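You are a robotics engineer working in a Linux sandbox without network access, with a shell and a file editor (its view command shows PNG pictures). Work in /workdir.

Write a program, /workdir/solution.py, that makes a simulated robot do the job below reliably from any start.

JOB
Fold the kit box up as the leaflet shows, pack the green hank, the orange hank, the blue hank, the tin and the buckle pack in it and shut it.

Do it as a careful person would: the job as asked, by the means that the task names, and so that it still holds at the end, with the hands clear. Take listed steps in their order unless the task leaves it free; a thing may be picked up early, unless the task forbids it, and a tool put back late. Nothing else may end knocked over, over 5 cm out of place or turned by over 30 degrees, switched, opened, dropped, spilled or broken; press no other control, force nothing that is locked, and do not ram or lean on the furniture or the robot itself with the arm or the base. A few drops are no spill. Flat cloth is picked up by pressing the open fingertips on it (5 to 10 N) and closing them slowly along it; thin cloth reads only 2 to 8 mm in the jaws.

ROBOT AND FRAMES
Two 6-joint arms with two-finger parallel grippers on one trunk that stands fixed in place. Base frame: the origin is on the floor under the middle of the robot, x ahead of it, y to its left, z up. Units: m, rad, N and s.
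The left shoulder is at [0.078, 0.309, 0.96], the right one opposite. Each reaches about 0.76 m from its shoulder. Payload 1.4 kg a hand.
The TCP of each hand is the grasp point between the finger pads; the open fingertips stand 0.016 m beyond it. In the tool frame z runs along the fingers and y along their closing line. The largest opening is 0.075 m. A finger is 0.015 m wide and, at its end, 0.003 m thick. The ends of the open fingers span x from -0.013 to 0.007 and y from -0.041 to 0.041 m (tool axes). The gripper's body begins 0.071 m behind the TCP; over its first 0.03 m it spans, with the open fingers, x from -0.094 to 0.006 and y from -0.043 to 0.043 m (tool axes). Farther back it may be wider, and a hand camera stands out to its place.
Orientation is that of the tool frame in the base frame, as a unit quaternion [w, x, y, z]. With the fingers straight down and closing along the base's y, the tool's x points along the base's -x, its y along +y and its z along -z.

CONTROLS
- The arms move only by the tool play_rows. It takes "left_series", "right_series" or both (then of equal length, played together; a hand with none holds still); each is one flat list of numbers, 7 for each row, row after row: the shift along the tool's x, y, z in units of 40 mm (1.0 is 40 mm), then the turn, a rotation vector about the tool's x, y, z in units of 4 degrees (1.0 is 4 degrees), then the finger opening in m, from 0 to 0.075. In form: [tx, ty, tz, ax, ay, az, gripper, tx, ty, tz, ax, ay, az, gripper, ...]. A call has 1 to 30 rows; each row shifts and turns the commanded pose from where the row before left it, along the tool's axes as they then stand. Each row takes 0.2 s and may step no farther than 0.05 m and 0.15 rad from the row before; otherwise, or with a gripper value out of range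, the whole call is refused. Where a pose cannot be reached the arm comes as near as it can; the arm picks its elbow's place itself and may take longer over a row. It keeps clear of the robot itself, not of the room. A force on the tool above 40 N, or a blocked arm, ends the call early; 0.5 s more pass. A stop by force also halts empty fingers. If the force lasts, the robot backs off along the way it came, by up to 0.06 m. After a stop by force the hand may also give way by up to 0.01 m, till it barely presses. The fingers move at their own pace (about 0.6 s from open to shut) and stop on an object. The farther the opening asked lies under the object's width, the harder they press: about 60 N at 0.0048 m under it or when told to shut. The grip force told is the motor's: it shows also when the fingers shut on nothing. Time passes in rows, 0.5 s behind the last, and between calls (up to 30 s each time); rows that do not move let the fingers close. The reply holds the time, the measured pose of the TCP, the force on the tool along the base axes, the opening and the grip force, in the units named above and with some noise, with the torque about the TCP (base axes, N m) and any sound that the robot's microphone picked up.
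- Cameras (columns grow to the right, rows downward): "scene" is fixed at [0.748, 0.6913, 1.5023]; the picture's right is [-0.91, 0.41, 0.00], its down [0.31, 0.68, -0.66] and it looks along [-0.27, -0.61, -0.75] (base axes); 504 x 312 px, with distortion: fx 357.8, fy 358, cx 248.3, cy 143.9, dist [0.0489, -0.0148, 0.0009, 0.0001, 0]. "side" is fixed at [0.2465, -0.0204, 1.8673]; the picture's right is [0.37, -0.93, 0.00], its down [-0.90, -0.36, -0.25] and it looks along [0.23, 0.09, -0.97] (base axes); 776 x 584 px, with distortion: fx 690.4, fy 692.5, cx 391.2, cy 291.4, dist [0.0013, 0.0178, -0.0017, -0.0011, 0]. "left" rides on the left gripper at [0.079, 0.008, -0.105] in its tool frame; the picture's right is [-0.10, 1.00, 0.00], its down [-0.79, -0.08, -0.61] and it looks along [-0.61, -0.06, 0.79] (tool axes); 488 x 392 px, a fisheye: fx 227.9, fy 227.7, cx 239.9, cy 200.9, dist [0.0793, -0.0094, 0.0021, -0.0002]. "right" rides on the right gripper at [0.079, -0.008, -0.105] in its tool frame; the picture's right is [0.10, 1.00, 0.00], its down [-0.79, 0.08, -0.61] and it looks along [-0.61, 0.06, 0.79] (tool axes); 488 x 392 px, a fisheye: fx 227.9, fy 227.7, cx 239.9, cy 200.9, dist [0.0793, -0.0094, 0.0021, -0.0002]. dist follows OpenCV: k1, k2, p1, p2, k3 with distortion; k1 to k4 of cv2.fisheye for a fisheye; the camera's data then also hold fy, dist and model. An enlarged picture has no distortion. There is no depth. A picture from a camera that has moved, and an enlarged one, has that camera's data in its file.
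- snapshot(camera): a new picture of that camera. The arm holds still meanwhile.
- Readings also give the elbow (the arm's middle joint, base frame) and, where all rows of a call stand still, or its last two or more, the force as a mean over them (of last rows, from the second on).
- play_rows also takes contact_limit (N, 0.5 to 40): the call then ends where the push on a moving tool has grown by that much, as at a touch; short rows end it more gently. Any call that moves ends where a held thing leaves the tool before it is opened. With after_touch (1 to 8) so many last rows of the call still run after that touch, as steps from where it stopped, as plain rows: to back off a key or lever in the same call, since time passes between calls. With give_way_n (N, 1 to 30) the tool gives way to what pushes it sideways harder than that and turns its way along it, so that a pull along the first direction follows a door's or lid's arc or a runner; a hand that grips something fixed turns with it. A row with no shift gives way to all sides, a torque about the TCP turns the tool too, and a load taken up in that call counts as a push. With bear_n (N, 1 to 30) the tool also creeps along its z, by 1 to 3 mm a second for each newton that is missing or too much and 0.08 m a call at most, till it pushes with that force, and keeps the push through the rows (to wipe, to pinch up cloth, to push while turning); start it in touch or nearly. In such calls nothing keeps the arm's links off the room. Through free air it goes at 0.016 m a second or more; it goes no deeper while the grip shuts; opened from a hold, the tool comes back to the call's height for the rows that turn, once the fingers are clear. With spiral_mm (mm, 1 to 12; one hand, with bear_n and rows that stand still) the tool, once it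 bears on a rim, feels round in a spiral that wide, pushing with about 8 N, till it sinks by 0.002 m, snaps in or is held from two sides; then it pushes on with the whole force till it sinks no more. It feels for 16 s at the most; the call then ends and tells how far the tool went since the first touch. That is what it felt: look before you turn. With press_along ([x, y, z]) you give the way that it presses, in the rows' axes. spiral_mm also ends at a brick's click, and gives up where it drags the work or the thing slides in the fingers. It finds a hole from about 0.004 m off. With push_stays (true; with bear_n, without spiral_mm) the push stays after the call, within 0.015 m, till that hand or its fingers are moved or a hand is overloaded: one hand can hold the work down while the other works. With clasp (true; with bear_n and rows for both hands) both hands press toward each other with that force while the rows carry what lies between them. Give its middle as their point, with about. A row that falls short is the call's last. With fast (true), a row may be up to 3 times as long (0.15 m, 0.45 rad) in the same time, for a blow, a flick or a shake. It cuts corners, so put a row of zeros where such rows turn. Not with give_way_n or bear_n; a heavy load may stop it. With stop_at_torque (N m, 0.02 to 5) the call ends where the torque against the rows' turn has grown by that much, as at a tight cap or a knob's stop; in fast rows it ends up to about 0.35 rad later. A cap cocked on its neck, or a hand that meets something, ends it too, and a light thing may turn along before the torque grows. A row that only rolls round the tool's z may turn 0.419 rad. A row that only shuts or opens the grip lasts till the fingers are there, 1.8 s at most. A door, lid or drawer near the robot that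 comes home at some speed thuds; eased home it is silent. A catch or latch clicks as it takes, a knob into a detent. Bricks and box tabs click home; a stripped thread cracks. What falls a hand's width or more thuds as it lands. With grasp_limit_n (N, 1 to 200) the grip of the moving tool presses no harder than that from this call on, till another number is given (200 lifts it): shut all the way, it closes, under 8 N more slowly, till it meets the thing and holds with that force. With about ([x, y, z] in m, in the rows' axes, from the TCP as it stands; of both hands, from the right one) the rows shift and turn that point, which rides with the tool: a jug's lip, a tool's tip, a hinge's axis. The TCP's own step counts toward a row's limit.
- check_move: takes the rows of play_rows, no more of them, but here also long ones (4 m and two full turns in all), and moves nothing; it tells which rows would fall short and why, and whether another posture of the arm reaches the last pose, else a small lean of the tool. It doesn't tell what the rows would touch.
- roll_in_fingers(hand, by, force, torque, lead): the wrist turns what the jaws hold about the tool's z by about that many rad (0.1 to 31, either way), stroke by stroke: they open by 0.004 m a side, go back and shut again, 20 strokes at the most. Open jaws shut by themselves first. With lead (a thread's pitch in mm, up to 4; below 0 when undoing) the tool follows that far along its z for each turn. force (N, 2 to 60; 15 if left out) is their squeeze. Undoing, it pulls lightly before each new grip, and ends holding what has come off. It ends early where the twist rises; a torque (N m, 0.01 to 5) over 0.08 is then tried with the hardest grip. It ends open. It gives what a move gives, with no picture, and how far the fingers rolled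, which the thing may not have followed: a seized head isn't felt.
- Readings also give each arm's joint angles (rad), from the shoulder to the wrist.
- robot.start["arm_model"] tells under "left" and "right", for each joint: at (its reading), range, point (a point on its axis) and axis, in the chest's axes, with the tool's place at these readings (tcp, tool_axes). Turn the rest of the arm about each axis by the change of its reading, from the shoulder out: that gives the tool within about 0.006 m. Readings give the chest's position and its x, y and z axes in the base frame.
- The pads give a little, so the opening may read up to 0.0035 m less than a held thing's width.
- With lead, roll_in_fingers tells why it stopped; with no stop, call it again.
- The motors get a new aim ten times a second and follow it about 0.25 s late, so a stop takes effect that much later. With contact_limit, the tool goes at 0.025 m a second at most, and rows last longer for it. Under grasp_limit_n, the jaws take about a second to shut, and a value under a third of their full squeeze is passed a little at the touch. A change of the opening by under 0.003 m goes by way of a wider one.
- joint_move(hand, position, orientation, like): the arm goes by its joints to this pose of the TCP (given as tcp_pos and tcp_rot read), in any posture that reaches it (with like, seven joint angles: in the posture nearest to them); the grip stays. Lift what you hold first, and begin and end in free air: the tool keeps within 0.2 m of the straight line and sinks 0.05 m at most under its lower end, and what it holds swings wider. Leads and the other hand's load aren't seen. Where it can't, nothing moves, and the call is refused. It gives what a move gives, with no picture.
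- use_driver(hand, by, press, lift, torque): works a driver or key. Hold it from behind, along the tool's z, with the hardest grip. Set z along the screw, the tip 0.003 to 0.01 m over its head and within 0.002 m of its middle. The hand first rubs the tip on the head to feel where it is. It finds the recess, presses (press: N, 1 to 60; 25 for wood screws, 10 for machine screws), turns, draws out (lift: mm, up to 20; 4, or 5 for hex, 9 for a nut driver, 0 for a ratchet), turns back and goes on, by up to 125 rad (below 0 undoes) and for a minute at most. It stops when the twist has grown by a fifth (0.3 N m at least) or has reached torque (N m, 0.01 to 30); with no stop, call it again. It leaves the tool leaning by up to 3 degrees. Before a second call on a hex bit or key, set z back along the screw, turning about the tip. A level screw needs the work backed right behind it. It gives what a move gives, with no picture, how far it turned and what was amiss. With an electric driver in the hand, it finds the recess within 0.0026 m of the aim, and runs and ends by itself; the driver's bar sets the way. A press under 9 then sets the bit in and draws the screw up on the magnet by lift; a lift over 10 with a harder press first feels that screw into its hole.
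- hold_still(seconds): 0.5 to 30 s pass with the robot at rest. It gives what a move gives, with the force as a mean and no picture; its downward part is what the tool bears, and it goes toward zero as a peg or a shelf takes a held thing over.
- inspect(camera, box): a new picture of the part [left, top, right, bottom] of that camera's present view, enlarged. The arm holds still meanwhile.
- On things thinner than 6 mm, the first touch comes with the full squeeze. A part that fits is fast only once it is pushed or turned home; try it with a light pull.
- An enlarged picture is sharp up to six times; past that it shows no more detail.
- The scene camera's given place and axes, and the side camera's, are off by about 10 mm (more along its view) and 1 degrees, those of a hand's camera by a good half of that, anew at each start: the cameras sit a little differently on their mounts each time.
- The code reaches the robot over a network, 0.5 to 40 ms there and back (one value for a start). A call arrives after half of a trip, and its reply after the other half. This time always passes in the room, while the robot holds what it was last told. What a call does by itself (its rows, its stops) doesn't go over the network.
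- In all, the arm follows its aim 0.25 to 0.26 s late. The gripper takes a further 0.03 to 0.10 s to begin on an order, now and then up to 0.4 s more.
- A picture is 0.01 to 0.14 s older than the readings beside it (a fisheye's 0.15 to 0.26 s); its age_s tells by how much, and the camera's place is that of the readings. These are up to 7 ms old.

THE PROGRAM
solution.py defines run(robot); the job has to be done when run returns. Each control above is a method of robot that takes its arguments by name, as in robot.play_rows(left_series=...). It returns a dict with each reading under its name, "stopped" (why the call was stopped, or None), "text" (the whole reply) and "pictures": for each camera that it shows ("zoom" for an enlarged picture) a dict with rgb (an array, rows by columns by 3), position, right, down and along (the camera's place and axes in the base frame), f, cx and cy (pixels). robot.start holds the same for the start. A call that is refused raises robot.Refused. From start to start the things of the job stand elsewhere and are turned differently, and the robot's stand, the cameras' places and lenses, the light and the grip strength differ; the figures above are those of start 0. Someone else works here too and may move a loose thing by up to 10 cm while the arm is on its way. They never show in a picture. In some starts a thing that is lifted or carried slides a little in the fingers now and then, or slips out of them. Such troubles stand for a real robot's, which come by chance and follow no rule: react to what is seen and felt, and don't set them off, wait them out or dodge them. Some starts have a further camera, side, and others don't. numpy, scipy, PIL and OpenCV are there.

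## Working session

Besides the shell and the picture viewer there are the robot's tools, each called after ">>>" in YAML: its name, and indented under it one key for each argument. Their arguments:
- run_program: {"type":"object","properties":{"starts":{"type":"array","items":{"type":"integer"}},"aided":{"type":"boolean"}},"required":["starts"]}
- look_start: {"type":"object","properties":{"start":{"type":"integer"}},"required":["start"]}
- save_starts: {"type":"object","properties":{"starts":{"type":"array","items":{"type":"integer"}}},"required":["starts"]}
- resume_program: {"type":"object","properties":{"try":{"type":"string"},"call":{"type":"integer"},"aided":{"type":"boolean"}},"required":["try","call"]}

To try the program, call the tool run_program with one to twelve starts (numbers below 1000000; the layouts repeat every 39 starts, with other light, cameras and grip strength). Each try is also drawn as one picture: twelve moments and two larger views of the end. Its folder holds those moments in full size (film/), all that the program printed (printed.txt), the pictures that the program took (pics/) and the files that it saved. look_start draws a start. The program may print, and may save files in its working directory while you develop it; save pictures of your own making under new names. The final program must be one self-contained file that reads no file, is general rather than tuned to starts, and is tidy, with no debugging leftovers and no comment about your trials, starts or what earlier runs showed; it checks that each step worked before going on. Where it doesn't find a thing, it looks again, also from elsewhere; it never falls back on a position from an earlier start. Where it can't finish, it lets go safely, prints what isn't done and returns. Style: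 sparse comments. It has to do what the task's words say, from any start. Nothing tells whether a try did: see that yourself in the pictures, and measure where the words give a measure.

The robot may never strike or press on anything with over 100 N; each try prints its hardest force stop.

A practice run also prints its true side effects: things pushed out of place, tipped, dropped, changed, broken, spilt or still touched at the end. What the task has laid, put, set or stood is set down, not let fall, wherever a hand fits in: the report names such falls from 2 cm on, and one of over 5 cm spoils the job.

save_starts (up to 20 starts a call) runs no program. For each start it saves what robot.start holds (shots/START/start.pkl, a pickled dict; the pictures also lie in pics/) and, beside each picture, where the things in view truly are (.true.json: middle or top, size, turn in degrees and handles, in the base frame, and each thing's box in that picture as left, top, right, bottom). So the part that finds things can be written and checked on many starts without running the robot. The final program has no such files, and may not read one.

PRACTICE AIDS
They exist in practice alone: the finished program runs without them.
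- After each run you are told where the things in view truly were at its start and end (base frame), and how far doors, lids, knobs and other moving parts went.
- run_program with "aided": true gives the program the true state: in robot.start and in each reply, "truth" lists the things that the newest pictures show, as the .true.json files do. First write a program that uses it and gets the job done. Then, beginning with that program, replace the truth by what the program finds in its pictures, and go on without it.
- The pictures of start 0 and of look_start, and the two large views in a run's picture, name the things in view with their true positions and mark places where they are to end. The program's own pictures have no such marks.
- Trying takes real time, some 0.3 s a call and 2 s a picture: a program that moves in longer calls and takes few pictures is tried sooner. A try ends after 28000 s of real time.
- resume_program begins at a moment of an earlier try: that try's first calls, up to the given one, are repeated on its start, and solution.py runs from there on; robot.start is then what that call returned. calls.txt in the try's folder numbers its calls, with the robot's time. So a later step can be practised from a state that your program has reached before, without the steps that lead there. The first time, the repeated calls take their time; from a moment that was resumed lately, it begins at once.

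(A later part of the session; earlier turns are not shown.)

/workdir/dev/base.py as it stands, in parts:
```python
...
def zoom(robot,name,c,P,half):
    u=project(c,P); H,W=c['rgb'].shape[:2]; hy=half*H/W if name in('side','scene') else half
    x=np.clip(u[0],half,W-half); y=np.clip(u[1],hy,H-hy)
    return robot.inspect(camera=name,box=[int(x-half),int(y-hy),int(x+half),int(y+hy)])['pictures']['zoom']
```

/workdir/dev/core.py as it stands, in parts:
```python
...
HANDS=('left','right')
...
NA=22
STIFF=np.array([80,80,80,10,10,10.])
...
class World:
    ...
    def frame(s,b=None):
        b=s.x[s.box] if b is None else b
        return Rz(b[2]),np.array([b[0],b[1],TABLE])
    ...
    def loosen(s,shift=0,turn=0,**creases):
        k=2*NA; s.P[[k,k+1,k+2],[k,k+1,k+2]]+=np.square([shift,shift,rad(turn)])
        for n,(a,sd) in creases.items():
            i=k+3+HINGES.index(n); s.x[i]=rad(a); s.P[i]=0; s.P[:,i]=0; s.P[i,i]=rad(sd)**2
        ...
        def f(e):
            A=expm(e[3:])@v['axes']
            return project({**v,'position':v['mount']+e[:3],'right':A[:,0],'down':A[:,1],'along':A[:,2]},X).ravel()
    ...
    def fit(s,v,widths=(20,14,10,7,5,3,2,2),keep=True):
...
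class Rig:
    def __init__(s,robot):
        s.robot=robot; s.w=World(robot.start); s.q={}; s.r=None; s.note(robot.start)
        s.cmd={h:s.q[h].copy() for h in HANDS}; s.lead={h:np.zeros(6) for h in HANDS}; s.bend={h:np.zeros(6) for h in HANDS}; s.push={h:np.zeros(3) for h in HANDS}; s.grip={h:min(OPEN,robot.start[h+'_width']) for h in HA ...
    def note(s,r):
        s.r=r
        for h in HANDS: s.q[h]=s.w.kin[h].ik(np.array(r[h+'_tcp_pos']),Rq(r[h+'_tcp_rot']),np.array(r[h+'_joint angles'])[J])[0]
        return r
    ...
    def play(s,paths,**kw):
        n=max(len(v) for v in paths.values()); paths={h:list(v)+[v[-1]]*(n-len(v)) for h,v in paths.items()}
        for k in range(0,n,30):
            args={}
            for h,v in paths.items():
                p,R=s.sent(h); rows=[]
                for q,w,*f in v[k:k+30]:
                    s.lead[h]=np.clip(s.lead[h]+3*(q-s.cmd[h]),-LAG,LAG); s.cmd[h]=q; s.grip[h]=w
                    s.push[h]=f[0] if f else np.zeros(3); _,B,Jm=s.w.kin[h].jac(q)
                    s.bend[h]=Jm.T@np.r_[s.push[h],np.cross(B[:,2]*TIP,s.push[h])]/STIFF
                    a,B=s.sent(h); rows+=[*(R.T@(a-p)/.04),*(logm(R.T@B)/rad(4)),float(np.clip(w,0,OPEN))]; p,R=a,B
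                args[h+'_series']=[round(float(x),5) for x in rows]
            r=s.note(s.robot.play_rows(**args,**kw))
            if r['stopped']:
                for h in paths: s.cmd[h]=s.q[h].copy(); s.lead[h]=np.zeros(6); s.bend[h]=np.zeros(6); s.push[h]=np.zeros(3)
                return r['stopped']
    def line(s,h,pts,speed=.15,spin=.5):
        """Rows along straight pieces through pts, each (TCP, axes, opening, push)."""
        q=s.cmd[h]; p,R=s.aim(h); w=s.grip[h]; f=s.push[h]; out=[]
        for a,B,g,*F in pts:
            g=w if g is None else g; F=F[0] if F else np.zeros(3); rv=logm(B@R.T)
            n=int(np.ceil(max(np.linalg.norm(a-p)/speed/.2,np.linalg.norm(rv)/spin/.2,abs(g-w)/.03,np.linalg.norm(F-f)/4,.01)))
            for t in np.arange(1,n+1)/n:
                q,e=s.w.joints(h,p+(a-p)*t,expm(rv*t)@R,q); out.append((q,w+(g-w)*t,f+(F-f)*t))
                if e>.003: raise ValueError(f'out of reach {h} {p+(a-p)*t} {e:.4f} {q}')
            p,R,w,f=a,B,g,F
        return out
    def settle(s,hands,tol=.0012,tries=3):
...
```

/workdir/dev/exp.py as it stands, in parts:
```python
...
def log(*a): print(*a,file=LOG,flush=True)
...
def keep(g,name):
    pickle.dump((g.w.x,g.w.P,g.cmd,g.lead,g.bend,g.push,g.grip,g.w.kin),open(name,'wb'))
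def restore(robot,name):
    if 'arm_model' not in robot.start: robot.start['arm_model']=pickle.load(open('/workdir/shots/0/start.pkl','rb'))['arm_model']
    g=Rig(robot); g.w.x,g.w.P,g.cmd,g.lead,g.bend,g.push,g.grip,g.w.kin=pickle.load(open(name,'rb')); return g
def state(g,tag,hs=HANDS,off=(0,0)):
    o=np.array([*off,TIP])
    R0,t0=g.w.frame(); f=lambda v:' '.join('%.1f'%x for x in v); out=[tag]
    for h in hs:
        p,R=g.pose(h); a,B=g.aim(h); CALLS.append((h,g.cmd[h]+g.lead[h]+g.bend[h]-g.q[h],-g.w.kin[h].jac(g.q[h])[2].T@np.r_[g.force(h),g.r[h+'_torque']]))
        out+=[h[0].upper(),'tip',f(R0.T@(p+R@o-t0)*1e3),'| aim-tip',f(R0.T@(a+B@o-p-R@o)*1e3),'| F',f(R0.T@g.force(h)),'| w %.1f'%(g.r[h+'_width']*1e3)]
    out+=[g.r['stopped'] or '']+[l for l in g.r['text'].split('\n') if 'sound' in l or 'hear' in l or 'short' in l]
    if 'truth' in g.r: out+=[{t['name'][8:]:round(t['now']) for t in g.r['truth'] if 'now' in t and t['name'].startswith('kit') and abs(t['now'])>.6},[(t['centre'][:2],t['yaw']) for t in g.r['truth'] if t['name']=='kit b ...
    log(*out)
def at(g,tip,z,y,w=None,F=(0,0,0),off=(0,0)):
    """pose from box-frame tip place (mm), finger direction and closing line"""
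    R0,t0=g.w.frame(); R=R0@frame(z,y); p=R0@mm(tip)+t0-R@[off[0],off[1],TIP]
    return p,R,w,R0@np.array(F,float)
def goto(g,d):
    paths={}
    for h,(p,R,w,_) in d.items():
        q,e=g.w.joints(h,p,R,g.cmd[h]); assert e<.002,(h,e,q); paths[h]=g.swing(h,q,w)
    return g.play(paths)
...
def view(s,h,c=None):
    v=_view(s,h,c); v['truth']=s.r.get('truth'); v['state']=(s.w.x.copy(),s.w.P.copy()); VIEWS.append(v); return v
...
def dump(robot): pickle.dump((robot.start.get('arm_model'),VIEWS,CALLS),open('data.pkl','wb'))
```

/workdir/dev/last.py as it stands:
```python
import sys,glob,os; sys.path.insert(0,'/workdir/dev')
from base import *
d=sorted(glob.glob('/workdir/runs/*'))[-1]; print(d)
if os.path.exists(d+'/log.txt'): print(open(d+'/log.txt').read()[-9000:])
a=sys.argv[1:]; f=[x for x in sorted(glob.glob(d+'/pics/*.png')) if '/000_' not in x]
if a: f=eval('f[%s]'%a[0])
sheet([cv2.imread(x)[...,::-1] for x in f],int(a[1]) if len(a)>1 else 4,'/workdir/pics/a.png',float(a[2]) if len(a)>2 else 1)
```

>>> resume_program:
  try: "010_start0"
  call: 9
  aided: true

```text
start 0: the program ran to its end; ended at 33 s after 24 calls; force stops 0; side effects: kit is still touched; picture: runs/012_start0/film.png
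truly, at the start (base frame, m): kit box middle [0.477, -0.028, 0.741], turned 5.0 degrees; green hank middle [0.458, -0.31, 0.75], turned 135.0 degrees; kit box inside top [0.477, -0.026, 0.743], turned 5.0 degrees; orange hank middle [0.44, -0.417, 0.75], turned 129.0 degrees; blue hank middle [0.595, 0.379, 0.75], turned 136.0 degrees; tin middle [0.575, -0.369, 0.749], turned -84.0 degrees; buckle pack middle [0.365, 0.397, 0.749], turned -157.0 degrees; cord end fuser plug middle [0.38, 0.553, 0.83], turned 180.0 degrees; charging pad plug middle [0.1, 0.553, 0.83], turned 180.0 degrees; kit box left front ear middle [0.359, -0.146, 0.741], turned to -0.0 degrees (shut 90.0, open 0.0); cord end fuser cord middle [0.379, 0.641, 0.76]; kit box lid flap middle [0.451, 0.281, 0.741], turned to 0.0 degrees (shut 90.0, open 0.0); kit box left side middle [0.349, -0.039, 0.741], turned to 0.0 degrees (shut 90.0, open 0.0); kit box left lid wing middle [0.342, 0.176, 0.741], turned to 0.0 degrees (shut 90.0, open 0.0); kit box wall top middle [0.489, -0.166, 0.741], turned to -0.0 degrees (shut 90.0, open 0.0); kit box front wall middle [0.486, -0.136, 0.741], turned to -0.0 degrees (shut 90.0, open 0.0)
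truly, at the end (base frame, m): kit box middle [0.477, -0.028, 0.741], turned 5.0 degrees; green hank middle [0.458, -0.31, 0.75], turned 135.0 degrees; kit box inside top [0.477, -0.026, 0.743], turned 5.0 degrees; orange hank middle [0.44, -0.417, 0.75], turned 129.0 degrees; blue hank middle [0.595, 0.379, 0.75], turned 136.0 degrees; tin middle [0.575, -0.369, 0.749], turned -84.0 degrees; buckle pack middle [0.365, 0.397, 0.749], turned -157.0 degrees; kit box back wall middle [0.468, 0.08, 0.741], turned to 0.1 degrees (shut 90.0, open 0.0); kit box left side middle [0.35, -0.039, 0.742], turned to 1.1 degrees (shut 90.0, open 0.0); kit box left front ear middle [0.359, -0.146, 0.742], turned to -0.0 degrees (shut 90.0, open 0.0); kit box left back ear middle [0.34, 0.068, 0.742], turned to 0.0 degrees (shut 90.0, open 0.0); kit box right back ear middle [0.596, 0.09, 0.742], turned to 0.1 degrees (shut 90.0, open 0.0); kit box right side middle [0.605, -0.017, 0.742], turned to 0.0 degrees (shut 90.0, open 0.0); kit box lid middle [0.459, 0.182, 0.742], turned to -0.1 degrees (shut 90.0, open 0.0); kit box front wall middle [0.487, -0.136, 0.742], turned to 0.0 degrees (shut 90.0, open 0.0); kit box wall top middle [0.489, -0.166, 0.742], turned to -0.0 degrees (shut 90.0, open 0.0)
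truly, parts that move: kit box left front ear turns from 90 (shut) to 0 (open) degrees: -0 at the start, -0 to -0 on the way, -0 at the end; kit box lid flap turns from 90 (shut) to 0 (open) degrees: 0 at the start, 0 to 0 on the way, 0 at the end; kit box left side turns from 90 (shut) to 0 (open) degrees: 0 at the start, 0 to 1.6 on the way, 1.1 at the end; kit box left lid wing turns from 90 (shut) to 0 (open) degrees: 0 at the start, 0 to 0 on the way, 0 at the end; kit box wall top turns from 90 (shut) to 0 (open) degrees: -0 at the start, -0 to -0 on the way, -0 at the end; kit box front wall turns from 90 (shut) to 0 (open) degrees: -0 at the start, -0 to -0 on the way, 0 at the end; kit box lid turns from 90 (shut) to 0 (open) degrees: 0 at the start, -0.1 to 0 on the way, -0.1 at the end; kit box inner wall turns from 90 (shut) to 0 (open) degrees: -0 at the start, -0 to -0 on the way, -0 at the end
```

```bash
cd /workdir && python3 dev/last.py '2:' 4 .8
```

```text
/workdir/runs/012_start0
press L tip -4.6 47.9 -0.6 | aim-tip 4.5 -2.9 5.6 | F -1.7 2.0 19.7 | w 0.0 R tip -123.2 -29.0 19.8 | aim-tip -0.4 -1.0 -0.7 | F -0.8 -2.4 2.1 | w 75.4  {} [([0.477, -0.028], 5.0)]
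touch R tip -159.6 -32.0 0.9 | aim-tip 1.6 2.0 0.1 | F -1.8 -1.0 4.0 | w 75.4  {} [([0.477, -0.028], 5.0)]
edge R tip -152.1 -29.2 1.5 | aim-tip -2.9 -0.8 -0.5 | F -5.1 1.5 1.8 | w 75.4  {} [([0.477, -0.028], 5.0)]
arc5 R tip -151.7 -28.8 3.1 | aim-tip -2.7 -1.2 2.6 | F 0.5 4.5 -4.9 | w 75.4  {'left side': 2} [([0.477, -0.028], 5.0)]
arc10 R tip -136.0 -23.0 14.5 | aim-tip -17.8 -7.0 -4.3 | F -2.1 -0.2 -2.5 | w 75.4  {'left side': 1} [([0.477, -0.028], 5.0)]
arc15 R tip -124.6 -20.3 21.7 | aim-tip -28.2 -9.7 -6.9 | F -1.0 0.9 -2.5 | w 75.4  {'left side': 1} [([0.477, -0.028], 5.0)]
arc20 R tip -123.1 -21.7 25.3 | aim-tip -28.3 -8.3 -6.1 | F -1.9 -1.5 -2.0 | w 75.4  {'left side': 1} [([0.477, -0.028], 5.0)]
arc30 R tip -120.8 -23.2 31.9 | aim-tip -26.7 -6.8 -4.4 | F 1.0 1.3 -2.5 | w 75.4  {'left side': 1} [([0.477, -0.028], 5.0)]
arc40 R tip -120.4 -24.6 36.6 | aim-tip -21.8 -5.4 -1.5 | F 0.9 1.7 -3.4 | w 75.4  {'left side': 1} [([0.477, -0.028], 5.0)]
arc50 R tip -117.3 -25.3 42.6 | aim-tip -18.4 -4.7 -0.9 | F -1.7 -1.0 -1.1 | w 75.4  {'left side': 1} [([0.477, -0.028], 5.0)]
off R tip -163.9 -31.1 54.7 | aim-tip -1.1 1.1 0.3 | F 4.6 2.5 -1.8 | w 75.4  {'left side': 1} [([0.477, -0.028], 5.0)]
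wait R tip -127.8 -30.9 63.9 | aim-tip -0.8 0.9 0.2 | F 3.2 1.7 -0.6 | w 75.4  {'left side': 1} [([0.477, -0.028], 5.0)]
wait R tip -127.9 -30.8 64.0 | aim-tip -0.7 0.8 0.1 | F 2.5 1.9 -0.6 | w 75.4  {'left side': 1} [([0.477, -0.028], 5.0)]
```

```bash
cd /workdir && cat > solution.py <<'E'
import sys; sys.path.insert(0,'/workdir/dev')
from exp import *
def run(robot):
    g=restore(robot,'/workdir/runs/010_start0/cal.pkl')
    zl,yl=[0.1,-.7,-1],[0,1,0]
    zr,yr=[.25,0,-1],[-1,0,0]; off=(0,.0375)
    def go(tag,*pts,v=.03,pic=False,F=(0,0,0)):
        g.play({'right':g.line('right',[at(g,P,zr,yr,OPEN,F,off) for P in pts],v)})
        if pic:
            c=g.view('right'); p,R=g.w.kin['right'].fk(g.q['right']); zoom(robot,'right',c,p+R@[0,.0375,.016],35)
        state(g,tag,['right'],off)
    goto(g,{'left':at(g,[0,45,30],zl,yl,0),'right':at(g,[-162,-30,30],zr,yr,OPEN,off=off)})
    g.settle(HANDS)
    for h in HANDS: g.w.fit(g.view(h))
    g.play({'left':g.line('left',[at(g,[0,45,5],zl,yl,0),at(g,[0,45,5],zl,yl,0,(-3,0,-24))],.05),'right':g.line('right',[at(g,[-160,-30,10],zr,yr,OPEN,off=off)],.05)}); state(g,'press')
    g.w.loosen(.003,1); g.w.fit(g.view('right'))
    go('touch',[-158,-30,1],F=(0,0,-2),pic=True)
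    go('edge',[-155,-30,1],F=(10,0,-2),pic=True)
    for a in (0,5,10,20,30,40,50):
        r=53; c,s_=np.cos(rad(a)),np.sin(rad(a))
        go('arc%d'%a,[-101.5-r*c,-30,1+r*s_],F=(10*c+s_,0,c-10*s_),pic=a in(5,20,50))
    go('off',[-101.5-r*c,-30,1+r*s_],[-165,-30,55],v=.05,pic=True)
    for k in range(2):
        g.note(robot.hold_still(seconds=3)); state(g,'wait',['right'])
    keep(g,'end.pkl'); dump(robot)
E
```

```text
(no output)
```

>>> resume_program:
  try: "010_start0"
  call: 9
  aided: true

```text
start 0: the program ran to its end; ended at 35 s after 32 calls; force stops 0; side effects: kit is still touched; picture: runs/013_start0/film.png
truly, at the start (base frame, m): kit box middle [0.477, -0.028, 0.741], turned 5.0 degrees; green hank middle [0.458, -0.31, 0.75], turned 135.0 degrees; kit box inside top [0.477, -0.026, 0.743], turned 5.0 degrees; orange hank middle [0.44, -0.417, 0.75], turned 129.0 degrees; blue hank middle [0.595, 0.379, 0.75], turned 136.0 degrees; tin middle [0.575, -0.369, 0.749], turned -84.0 degrees; buckle pack middle [0.365, 0.397, 0.749], turned -157.0 degrees; cord end fuser plug middle [0.38, 0.553, 0.83], turned 180.0 degrees; charging pad plug middle [0.1, 0.553, 0.83], turned 180.0 degrees; kit box left front ear middle [0.359, -0.146, 0.741], turned to -0.0 degrees (shut 90.0, open 0.0); cord end fuser cord middle [0.379, 0.641, 0.76]; kit box lid flap middle [0.451, 0.281, 0.741], turned to 0.0 degrees (shut 90.0, open 0.0); kit box left side middle [0.349, -0.039, 0.741], turned to 0.0 degrees (shut 90.0, open 0.0); kit box left lid wing middle [0.342, 0.176, 0.741], turned to 0.0 degrees (shut 90.0, open 0.0); kit box wall top middle [0.489, -0.166, 0.741], turned to -0.0 degrees (shut 90.0, open 0.0);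 kit box front wall middle [0.486, -0.136, 0.741], turned to -0.0 degrees (shut 90.0, open 0.0)
truly, at the end (base frame, m): kit box middle [0.478, -0.028, 0.741], turned 5.0 degrees; green hank middle [0.458, -0.31, 0.75], turned 135.0 degrees; kit box inside top [0.477, -0.026, 0.743], turned 5.0 degrees; orange hank middle [0.44, -0.417, 0.75], turned 129.0 degrees; blue hank middle [0.595, 0.379, 0.75], turned 136.0 degrees; tin middle [0.575, -0.369, 0.749], turned -84.0 degrees; buckle pack middle [0.365, 0.397, 0.749], turned -157.0 degrees; kit box back wall middle [0.468, 0.08, 0.741], turned to 0.1 degrees (shut 90.0, open 0.0); kit box left side middle [0.35, -0.039, 0.742], turned to 0.3 degrees (shut 90.0, open 0.0); kit box left front ear middle [0.36, -0.147, 0.742], turned to -0.0 degrees (shut 90.0, open 0.0); kit box left back ear middle [0.341, 0.068, 0.742], turned to 0.1 degrees (shut 90.0, open 0.0); kit box right back ear middle [0.596, 0.09, 0.742], turned to 0.1 degrees (shut 90.0, open 0.0); kit box right side middle [0.605, -0.017, 0.742], turned to 0.1 degrees (shut 90.0, open 0.0); kit box lid middle [0.459, 0.182, 0.742], turned to -0.1 degrees (shut 90.0, open 0.0); kit box front wall middle [0.487, -0.136, 0.742], turned to 0.0 degrees (shut 90.0, open 0.0); kit box wall top middle [0.49, -0.166, 0.742], turned to -0.0 degrees (shut 90.0, open 0.0)
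truly, parts that move: kit box left front ear turns from 90 (shut) to 0 (open) degrees: -0 at the start, -0 to -0 on the way, -0 at the end; kit box lid flap turns from 90 (shut) to 0 (open) degrees: 0 at the start, 0 to 0 on the way, 0 at the end; kit box left side turns from 90 (shut) to 0 (open) degrees: 0 at the start, 0 to 5.2 on the way, 0.3 at the end; kit box left lid wing turns from 90 (shut) to 0 (open) degrees: 0 at the start, 0 to 0 on the way, 0 at the end; kit box wall top turns from 90 (shut) to 0 (open) degrees: -0 at the start, -0 to -0 on the way, -0 at the end; kit box front wall turns from 90 (shut) to 0 (open) degrees: -0 at the start, -0 to -0 on the way, 0 at the end; kit box lid turns from 90 (shut) to 0 (open) degrees: 0 at the start, -0.1 to 0 on the way, -0.1 at the end; kit box inner wall turns from 90 (shut) to 0 (open) degrees: -0 at the start, -0 to -0 on the way, -0 at the end
```

```bash
cd /workdir && python3 dev/last.py '3:' 4 .8
```

```text
/workdir/runs/013_start0
press L tip -9.8 49.5 -4.7 | aim-tip 9.8 -4.5 9.7 | F 2.1 -0.1 25.9 | w 0.0 R tip -124.7 -29.7 19.4 | aim-tip 1.1 -0.3 -0.3 | F -1.1 -2.7 2.0 | w 75.4  {} [([0.477, -0.028], 5.0)]
touch R tip -160.9 -31.7 0.8 | aim-tip 2.9 1.7 0.2 | F -3.7 -1.6 5.2 | w 75.4  {} [([0.477, -0.028], 5.0)]
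edge R tip -150.2 -28.6 1.0 | aim-tip -4.8 -1.4 -0.0 | F -16.0 -2.4 3.8 | w 75.4  {} [([0.477, -0.028], 5.0)]
arc0 R tip -150.2 -28.2 1.7 | aim-tip -4.3 -1.8 -0.7 | F -11.6 -1.7 2.9 | w 75.4  {'left side': 1} [([0.477, -0.028], 5.0)]
arc5 R tip -149.9 -28.4 2.5 | aim-tip -4.4 -1.6 3.1 | F -9.7 0.6 -4.6 | w 75.4  {'left side': 1} [([0.478, -0.028], 5.0)]
arc10 R tip -149.9 -28.4 5.9 | aim-tip -3.9 -1.5 4.3 | F -14.1 -1.3 -3.6 | w 75.4  {'left side': 5} [([0.478, -0.028], 5.0)]
arc20 R tip -98.8 -16.3 33.3 | aim-tip -52.6 -13.7 -14.2 | F 1.3 -0.0 -3.7 | w 75.4  {} [([0.478, -0.028], 5.0)]
arc30 R tip -90.2 -14.1 42.0 | aim-tip -57.2 -15.9 -14.5 | F -1.9 -1.4 -0.5 | w 75.4  {} [([0.478, -0.028], 5.0)]
arc40 R tip -94.6 -15.8 43.2 | aim-tip -47.6 -14.2 -8.1 | F -1.1 0.9 -1.2 | w 75.4  {} [([0.478, -0.028], 5.0)]
arc50 R tip -97.9 -18.2 46.9 | aim-tip -37.7 -11.8 -5.2 | F -4.1 -2.1 0.3 | w 75.4  {} [([0.478, -0.028], 5.0)]
off R tip -165.5 -30.7 54.3 | aim-tip 0.5 0.7 0.7 | F 5.9 4.0 -1.4 | w 75.4  {} [([0.478, -0.028], 5.0)]
wait R tip -130.3 -30.9 62.8 | aim-tip 1.6 0.9 1.3 | F 2.9 2.5 -1.4 | w 75.4  {} [([0.478, -0.028], 5.0)]
wait R tip -130.4 -30.9 62.9 | aim-tip 1.7 0.9 1.2 | F 3.4 2.5 -2.3 | w 75.4  {} [([0.478, -0.028], 5.0)]
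```

View /workdir/pics/a.png

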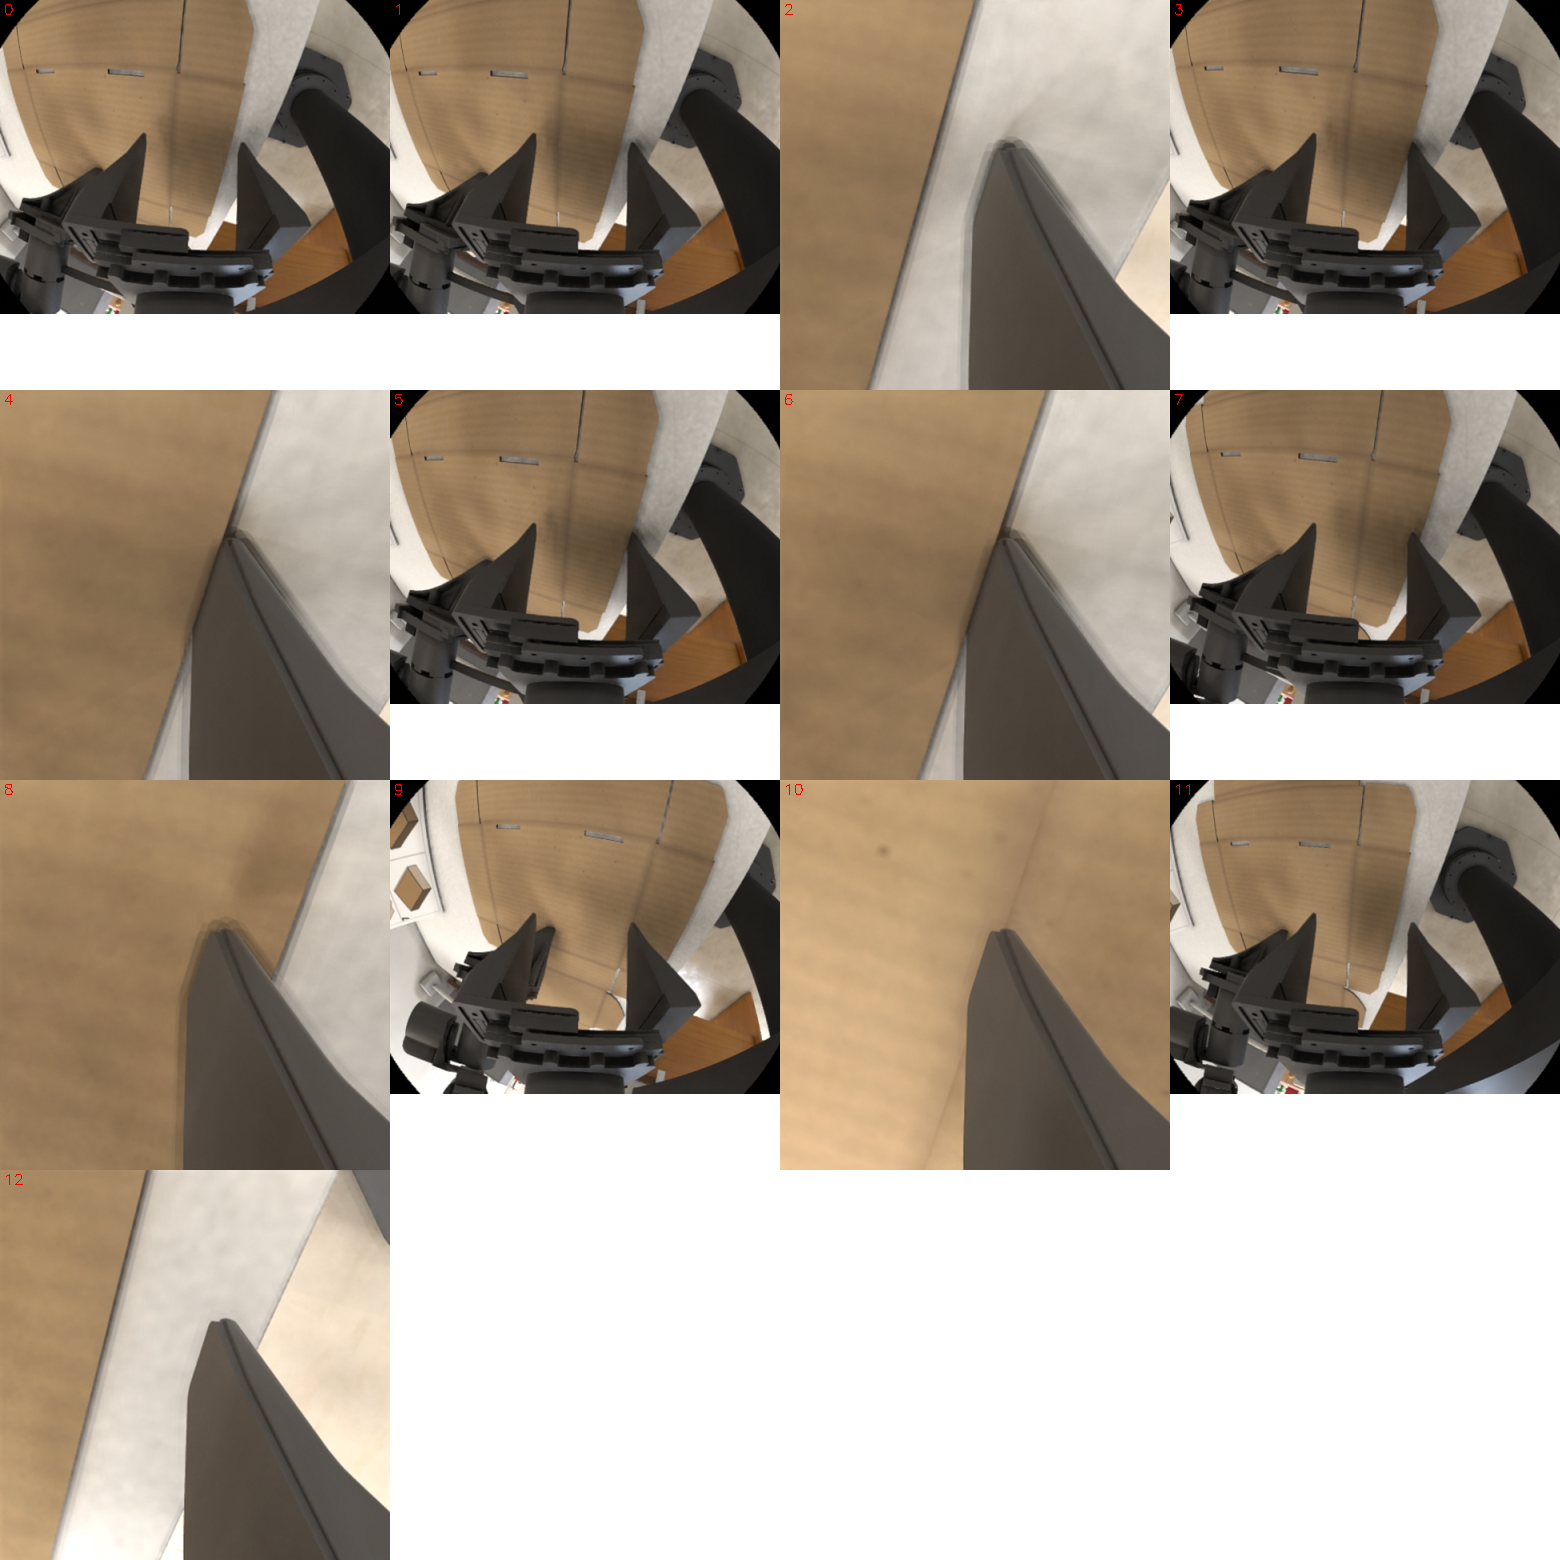

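```bash
cd /workdir && python3 - <<'E'
p='/workdir/dev/core.py'; s=open(p).read()
s=s.replace("s.push={h:np.zeros(3) for h in HANDS}","s.push={h:np.zeros(6) for h in HANDS}")
s=s.replace("s.push[h]=f[0] if f else np.zeros(3); _,B,Jm","s.push[h]=f[0] if f else np.zeros(6); _,B,Jm")
s=s.replace("s.bend[h]=Jm.T@np.r_[s.push[h],np.cross(B[:,2]*TIP,s.push[h])]/STIFF","s.bend[h]=Jm.T@s.push[h]/STIFF")
s=s.replace("s.push[h]=np.zeros(3)","s.push[h]=np.zeros(6)").replace("F=F[0] if F else np.zeros(3)","F=F[0] if F else np.zeros(6)")
s=s.replace("abs(g-w)/.03,","")
s=s.replace("out.append((q,w+(g-w)*t,f+(F-f)*t))","out.append((q,g,f+(F-f)*t))")
open(p,'w').write(s)
p='/workdir/dev/exp.py'; s=open(p).read()
s=s.replace("return p,R,w,R0@np.array(F,float)","F=R0@np.array(F,float); return p,R,w,np.r_[F,np.cross(R@[off[0],off[1],TIP],F)]")
s=s.replace("g.w.kin=pickle.load(open(name,'rb')); return g","g.w.kin=pickle.load(open(name,'rb')); g.push={h:np.r_[v,0,0,0][:6] for h,v in g.push.items()}; return g")
s=s.replace("'| w %.1f'%(g.r[h+'_width']*1e3)]","'| w %.1f g %.1f'%(g.r[h+'_width']*1e3,g.r[h+'_grip_force'])]")
s=s.replace("round(t['now']) for","round(t['now'],1) for")
open(p,'w').write(s)
E
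cat > solution.py <<'E'
import sys; sys.path.insert(0,'/workdir/dev')
from exp import *
def run(robot):
    g=restore(robot,'/workdir/runs/010_start0/cal.pkl'); h='left'
    def P(t,z=3,w=.07,N=0,ww=None):
        return at(g,[-20,271,z],[0,np.sin(rad(t)),-np.cos(rad(t))],[0,1,0],w,(0,0,-N),(0,-(ww or w)/2))
    def pic():
        c=g.view(h); p,R=g.w.kin[h].fk(g.q[h]); zoom(robot,h,c,p+R@[0,0,.016],80)
    goto(g,{h:P(-2,30)}); g.settle([h]); g.w.fit(g.view(h))
    g.play({h:g.line(h,[P(-2,4),P(-2,3,N=15)],.04)}); state(g,'press',[h],(0,-.035)); pic()
    g.play({h:g.line(h,[P(-2,3,0,15,.063)])*8},grasp_limit_n=12); state(g,'close',[h],(0,-.031)); pic()
    for t in (3,8,15,25,35,45):
        g.play({h:g.line(h,[P(t,3,0,18,.062)],spin=.25)}); state(g,'t%d'%t,[h],(0,-.031))
        if t in(8,25,45): pic()
    g.play({h:g.line(h,[P(45,3,0.075,0,.075),P(45,50,0.075,0,.075)])}); state(g,'off',[h]); pic()
    g.note(robot.hold_still(seconds=5)); g.view(h); state(g,'wait',[h])
    keep(g,'end.pkl'); dump(robot)
E
```

```text
(no output)
```

>>> resume_program:
  try: "010_start0"
  call: 9
  aided: true

```text
start 0: the program ran to its end; ended at 35 s after 28 calls; force stops 0; side effects: none; picture: runs/014_start0/film.png
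truly, at the start (base frame, m): kit box middle [0.477, -0.028, 0.741], turned 5.0 degrees; green hank middle [0.458, -0.31, 0.75], turned 135.0 degrees; kit box inside top [0.477, -0.026, 0.743], turned 5.0 degrees; orange hank middle [0.44, -0.417, 0.75], turned 129.0 degrees; blue hank middle [0.595, 0.379, 0.75], turned 136.0 degrees; tin middle [0.575, -0.369, 0.749], turned -84.0 degrees; buckle pack middle [0.365, 0.397, 0.749], turned -157.0 degrees; cord end fuser plug middle [0.38, 0.553, 0.83], turned 180.0 degrees; charging pad plug middle [0.1, 0.553, 0.83], turned 180.0 degrees; kit box left front ear middle [0.359, -0.146, 0.741], turned to -0.0 degrees (shut 90.0, open 0.0); cord end fuser cord middle [0.379, 0.641, 0.76]; kit box lid flap middle [0.451, 0.281, 0.741], turned to 0.0 degrees (shut 90.0, open 0.0); kit box left side middle [0.349, -0.039, 0.741], turned to 0.0 degrees (shut 90.0, open 0.0); kit box left lid wing middle [0.342, 0.176, 0.741], turned to 0.0 degrees (shut 90.0, open 0.0); kit box wall top middle [0.489, -0.166, 0.741], turned to -0.0 degrees (shut 90.0, open 0.0); kit box front wall middle [0.486, -0.136, 0.741], turned to -0.0 degrees (shut 90.0, open 0.0)
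truly, at the end (base frame, m): kit box middle [0.477, -0.016, 0.742], turned 5.0 degrees; green hank middle [0.458, -0.31, 0.75], turned 135.0 degrees; kit box inside top [0.477, -0.015, 0.743], turned 5.0 degrees; orange hank middle [0.44, -0.417, 0.75], turned 129.0 degrees; blue hank middle [0.595, 0.379, 0.75], turned 136.0 degrees; tin middle [0.575, -0.369, 0.749], turned -84.0 degrees; buckle pack middle [0.365, 0.397, 0.749], turned -157.0 degrees; kit box lid flap middle [0.451, 0.292, 0.742], turned to 0.3 degrees (shut 90.0, open 0.0); kit box left front ear middle [0.358, -0.134, 0.742], turned to 0.0 degrees (shut 90.0, open 0.0); kit box lid middle [0.459, 0.194, 0.741], turned to 0.0 degrees (shut 90.0, open 0.0); kit box front wall middle [0.486, -0.124, 0.742], turned to 0.0 degrees (shut 90.0, open 0.0); kit box wall top middle [0.488, -0.154, 0.742], turned to 0.0 degrees (shut 90.0, open 0.0); kit box inner wall middle [0.491, -0.183, 0.742], turned to 0.0 degrees (shut 90.0, open 0.0); kit box left lid wing middle [0.342, 0.188, 0.742], turned to 0.1 degrees (shut 90.0, open 0.0); kit box left side middle [0.349, -0.027, 0.742], turned to 0.0 degrees (shut 90.0, open 0.0); kit box right lid wing middle [0.576, 0.207, 0.742], turned to 0.2 degrees (shut 90.0, open 0.0)
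truly, parts that move: kit box left front ear turns from 90 (shut) to 0 (open) degrees: -0 at the start, -0 to -0 on the way, 0 at the end; kit box lid flap turns from 90 (shut) to 0 (open) degrees: 0 at the start, 0 to 6 on the way, 0.3 at the end; kit box left side turns from 90 (shut) to 0 (open) degrees: 0 at the start, 0 to 0 on the way, 0 at the end; kit box left lid wing turns from 90 (shut) to 0 (open) degrees: 0 at the start, 0 to 0.1 on the way, 0.1 at the end; kit box wall top turns from 90 (shut) to 0 (open) degrees: -0 at the start, -0 to -0 on the way, 0 at the end; kit box front wall turns from 90 (shut) to 0 (open) degrees: -0 at the start, -0 to -0 on the way, 0 at the end; kit box lid turns from 90 (shut) to 0 (open) degrees: 0 at the start, 0 to 0.1 on the way, 0 at the end; kit box inner wall turns from 90 (shut) to 0 (open) degrees: -0 at the start, -0 to -0 on the way, 0 at the end
```

```bash
cd /workdir && python3 dev/last.py '2::2' 4 .7
```

```text
/workdir/runs/014_start0
press L tip -22.3 274.2 1.1 | aim-tip 2.3 -3.2 1.9 | F -5.2 0.2 17.1 | w 69.9 g 0.1  {} [([0.477, -0.028], 5.0)]
close L tip -22.4 272.5 1.5 | aim-tip 2.4 -1.0 1.5 | F 0.9 0.5 16.3 | w 59.6 g 12.8  {} [([0.477, -0.027], 5.0)]
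t3 L tip -22.4 272.4 1.1 | aim-tip 2.4 -1.4 1.9 | F -0.7 1.5 19.3 | w 59.5 g 11.1  {'lid flap': 6.0} [([0.477, -0.027], 5.0)]
t8 L tip -22.1 267.5 0.4 | aim-tip 2.1 3.5 2.6 | F -2.1 -0.1 17.9 | w 44.9 g 0.1  {} [([0.477, -0.026], 5.0)]
t15 L tip -20.9 261.6 -3.4 | aim-tip 0.9 9.4 6.4 | F -5.4 -1.5 17.0 | w 20.0 g 0.0  {} [([0.477, -0.021], 5.0)]
t25 L tip -19.9 257.1 -10.3 | aim-tip -0.1 13.9 13.3 | F -4.4 0.4 14.4 | w 0.0 g 15.7  {} [([0.477, -0.016], 5.0)]
t35 L tip -20.1 258.2 -15.1 | aim-tip 0.1 12.8 18.1 | F -4.9 1.8 12.6 | w 0.0 g 16.0  {} [([0.477, -0.016], 5.0)]
t45 L tip -19.6 260.6 -19.7 | aim-tip -0.4 10.4 22.7 | F -3.9 0.6 13.5 | w 0.0 g 16.1  {} [([0.477, -0.016], 5.0)]
off L tip -18.6 303.3 78.7 | aim-tip -1.5 -5.8 -2.2 | F 5.8 -3.6 -2.7 | w 74.3 g 0.0  {} [([0.477, -0.016], 5.0)]
wait L tip -18.2 303.6 78.8 | aim-tip -1.8 -6.1 -2.3 | F 1.3 0.3 -2.0 | w 74.3 g 0.1  {} [([0.477, -0.016], 5.0)]
```

View /workdir/pics/a.png

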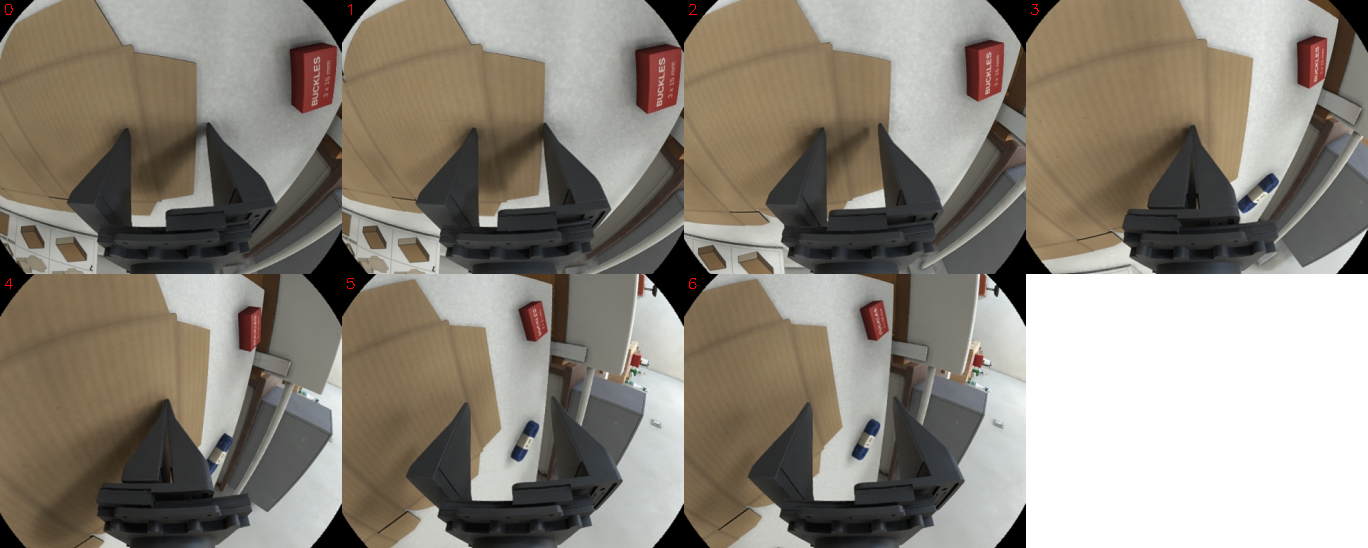

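```bash
cd /workdir && cat > solution.py <<'E'
import sys; sys.path.insert(0,'/workdir/dev')
from exp import *
def run(robot):
    g=restore(robot,'/workdir/runs/010_start0/cal.pkl'); h='right'
    zl,yl=[0.2,-.7,-1],[1,0,0]
    goto(g,{'left':at(g,[0,30,30],zl,yl,0),'right':at(g,[-170,-30,60],[.8,0,-.6],[-1,0,0],OPEN,off=(0,.0375))})
    g.settle(HANDS)
    g.play({'left':g.line('left',[at(g,[0,30,5],zl,yl,0),at(g,[0,30,5],zl,yl,0,(0,0,-12)),at(g,[-60,30,5],zl,yl,0,(-4,0,-12)),at(g,[-60,30,5],zl,yl,0,(0,0,-12)),at(g,[-60,30,5],zl,yl,0,(0,0,-18))],.05)}); state(g,'drag')
    w=g.w; w.x[2*NA:2*NA+2]+=(w.frame()[0]@[-.055,0,0])[:2]; w.loosen(.01,3)
    for k in HANDS: v=g.view(k); log(w.fit(v)[:2],w.x[2*NA:2*NA+3])
    zr=[np.sin(rad(55)),0,-np.cos(rad(55))]; yr=[-1,0,0]; off=(0,.0375)
    g.play({h:g.line(h,[at(g,P,zr,yr,OPEN,off=off) for P in([-170,-30,30],[-168,-30,-8],[-146,-30,-8])],.06)}); state(g,'under',[h],off); g.view(h)
    keep(g,'under.pkl')
    for wd in (70,65,60,55,50,45,50,60,75,45,35,25,15,25,45,75):
        g.play({h:[(g.cmd[h],wd/1000)]*3}); state(g,'w%d'%wd,[h],(0,g.r[h+'_width']/2))
        if wd in(45,15,75): g.view('left')
    g.view(h)
    keep(g,'end.pkl'); dump(robot)
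E
```

```text
(no output)
```

>>> resume_program:
  try: "010_start0"
  call: 9
  aided: true

```text
start 0: the program ran to its end; ended at 40 s after 29 calls; force stops 0; side effects: kit is still touched; picture: runs/015_start0/film.png
truly, at the start (base frame, m): kit box middle [0.477, -0.028, 0.741], turned 5.0 degrees; green hank middle [0.458, -0.31, 0.75], turned 135.0 degrees; kit box inside top [0.477, -0.026, 0.743], turned 5.0 degrees; orange hank middle [0.44, -0.417, 0.75], turned 129.0 degrees; blue hank middle [0.595, 0.379, 0.75], turned 136.0 degrees; tin middle [0.575, -0.369, 0.749], turned -84.0 degrees; buckle pack middle [0.365, 0.397, 0.749], turned -157.0 degrees; cord end fuser plug middle [0.38, 0.553, 0.83], turned 180.0 degrees; charging pad plug middle [0.1, 0.553, 0.83], turned 180.0 degrees; kit box left front ear middle [0.359, -0.146, 0.741], turned to -0.0 degrees (shut 90.0, open 0.0); cord end fuser cord middle [0.379, 0.641, 0.76]; kit box lid flap middle [0.451, 0.281, 0.741], turned to 0.0 degrees (shut 90.0, open 0.0); kit box left side middle [0.349, -0.039, 0.741], turned to 0.0 degrees (shut 90.0, open 0.0); kit box left lid wing middle [0.342, 0.176, 0.741], turned to 0.0 degrees (shut 90.0, open 0.0); kit box wall top middle [0.489, -0.166, 0.741], turned to -0.0 degrees (shut 90.0, open 0.0); kit box front wall middle [0.486, -0.136, 0.741], turned to -0.0 degrees (shut 90.0, open 0.0)
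truly, at the end (base frame, m): kit box middle [0.452, -0.028, 0.741], turned 5.0 degrees; green hank middle [0.458, -0.31, 0.75], turned 135.0 degrees; kit box inside top [0.451, -0.027, 0.743], turned 5.0 degrees; orange hank middle [0.44, -0.417, 0.75], turned 129.0 degrees; blue hank middle [0.595, 0.379, 0.75], turned 136.0 degrees; tin middle [0.575, -0.369, 0.749], turned -84.0 degrees; buckle pack middle [0.365, 0.397, 0.749], turned -157.0 degrees; kit box back wall middle [0.443, 0.08, 0.741], turned to 0.0 degrees (shut 90.0, open 0.0); kit box left side middle [0.324, -0.039, 0.742], turned to 0.2 degrees (shut 90.0, open 0.0); kit box left front ear middle [0.333, -0.146, 0.742], turned to 0.0 degrees (shut 90.0, open 0.0); kit box right back ear middle [0.57, 0.089, 0.742], turned to 0.2 degrees (shut 90.0, open 0.0); kit box left back ear middle [0.315, 0.068, 0.742], turned to 0.2 degrees (shut 90.0, open 0.0); kit box right side middle [0.579, -0.018, 0.742], turned to 0.3 degrees (shut 90.0, open 0.0); kit box lid middle [0.434, 0.182, 0.741], turned to -0.0 degrees (shut 90.0, open 0.0); kit box front wall middle [0.46, -0.136, 0.742], turned to 0.1 degrees (shut 90.0, open 0.0); kit box right lid wing middle [0.551, 0.195, 0.742], turned to 0.0 degrees (shut 90.0, open 0.0)
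truly, parts that move: kit box left front ear turns from 90 (shut) to 0 (open) degrees: -0 at the start, -0 to -0 on the way, 0 at the end; kit box lid flap turns from 90 (shut) to 0 (open) degrees: 0 at the start, 0 to 0 on the way, 0 at the end; kit box left side turns from 90 (shut) to 0 (open) degrees: 0 at the start, 0 to 0.2 on the way, 0.2 at the end; kit box left lid wing turns from 90 (shut) to 0 (open) degrees: 0 at the start, 0 to 0 on the way, 0 at the end; kit box wall top turns from 90 (shut) to 0 (open) degrees: -0 at the start, -0 to -0 on the way, -0 at the end; kit box front wall turns from 90 (shut) to 0 (open) degrees: -0 at the start, -0 to 0.1 on the way, 0.1 at the end; kit box lid turns from 90 (shut) to 0 (open) degrees: 0 at the start, 0 to 0 on the way, -0 at the end; kit box inner wall turns from 90 (shut) to 0 (open) degrees: -0 at the start, -0 to -0 on the way, -0 at the end
```

```bash
cd /workdir && python3 dev/last.py ':' 4 .7
```

```text
/workdir/runs/015_start0
drag L tip -21.0 47.4 9.5 | aim-tip 0.0 -0.0 -0.0 | F 1.9 -0.5 1.3 | w 0.0 g 42.7 R tip -92.2 -78.9 53.5 | aim-tip 9.1 14.6 -2.7 | F -0.4 -0.2 0.4 | w 75.4 g 0.1 stopped in row 20 (left hand): the arm was blocked (forearm on the other arm); the commanded pose is now the measured one {} [([0.452, -0.028], 5.0)]
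(118, 117) [ 0.4561 -0.0271  0.0981]
(85, 84) [ 0.4583 -0.0225  0.0982]
under R tip -180.3 -44.6 21.1 | aim-tip 34.3 14.6 -29.1 | F 0.9 -0.3 1.1 | w 75.4 g 0.1  right hand out of reach, approached as far as the arm can: row 11 (row 11: the arm would meet the robot's body; short by 0.009 m and 0.0 rad) {} [([0.452, -0.028], 5.0)]
w70 R tip -178.5 -43.3 22.4 | aim-tip 33.9 13.3 -28.4 | F 0.9 0.2 1.7 | w 70.1 g 0.0  {} [([0.452, -0.028], 5.0)]
w65 R tip -176.7 -42.9 24.3 | aim-tip 33.6 12.9 -28.2 | F 0.4 0.2 1.5 | w 64.9 g 0.0  {} [([0.452, -0.028], 5.0)]
w60 R tip -175.3 -43.0 26.3 | aim-tip 33.6 12.9 -28.1 | F 1.5 -0.3 1.4 | w 59.9 g 0.1  {} [([0.452, -0.028], 5.0)]
w55 R tip -173.9 -42.9 28.3 | aim-tip 33.6 12.9 -28.1 | F -0.1 -0.3 0.9 | w 55.1 g 0.1  {} [([0.452, -0.028], 5.0)]
w50 R tip -172.4 -42.8 30.2 | aim-tip 33.6 12.8 -28.0 | F 0.8 -0.8 1.1 | w 50.1 g 0.1  {} [([0.452, -0.028], 5.0)]
w45 R tip -170.9 -42.8 32.1 | aim-tip 33.5 12.8 -27.9 | F 0.6 0.3 1.6 | w 45.1 g 0.1  {} [([0.452, -0.028], 5.0)]
w50 R tip -172.3 -42.8 30.3 | aim-tip 33.6 12.8 -27.9 | F 0.5 -0.1 1.6 | w 49.7 g 0.0  {} [([0.452, -0.028], 5.0)]
w60 R tip -175.5 -42.9 26.3 | aim-tip 33.9 12.9 -28.1 | F 0.4 -0.3 2.0 | w 59.8 g 0.1  {} [([0.452, -0.028], 5.0)]
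w75 R tip -180.0 -43.2 20.2 | aim-tip 34.1 13.2 -28.2 | F 0.1 -0.6 1.8 | w 75.0 g 0.1  {} [([0.452, -0.028], 5.0)]
w45 R tip -171.0 -42.8 32.1 | aim-tip 33.7 12.8 -27.8 | F 0.1 0.1 0.9 | w 44.8 g 0.1  {} [([0.452, -0.028], 5.0)]
w35 R tip -167.9 -42.7 36.1 | aim-tip 33.5 12.7 -27.6 | F 0.6 -1.5 1.4 | w 34.7 g 0.0  {} [([0.452, -0.028], 5.0)]
w25 R tip -165.4 -44.1 39.5 | aim-tip 33.8 14.1 -27.1 | F -0.3 -2.5 2.1 | w 25.0 g 0.1  {} [([0.452, -0.028], 5.0)]
w15 R tip -162.2 -43.2 43.8 | aim-tip 33.4 13.2 -27.3 | F 1.3 0.9 1.1 | w 15.0 g 0.1  {} [([0.452, -0.028], 5.0)]
w25 R tip -165.4 -43.5 39.7 | aim-tip 33.7 13.5 -27.2 | F 0.0 -1.7 2.2 | w 25.0 g 0.1  {} [([0.452, -0.028], 5.0)]
w45 R tip -171.5 -43.6 31.7 | aim-tip 34.0 13.6 -27.5 | F 0.6 -1.1 1.7 | w 45.2 g 0.1  {} [([0.452, -0.028], 5.0)]
w75 R tip -180.5 -43.9 19.9 | aim-tip 34.5 13.9 -27.9 | F 1.0 -0.9 1.8 | w 74.9 g 0.0  {} [([0.452, -0.028], 5.0)]
```

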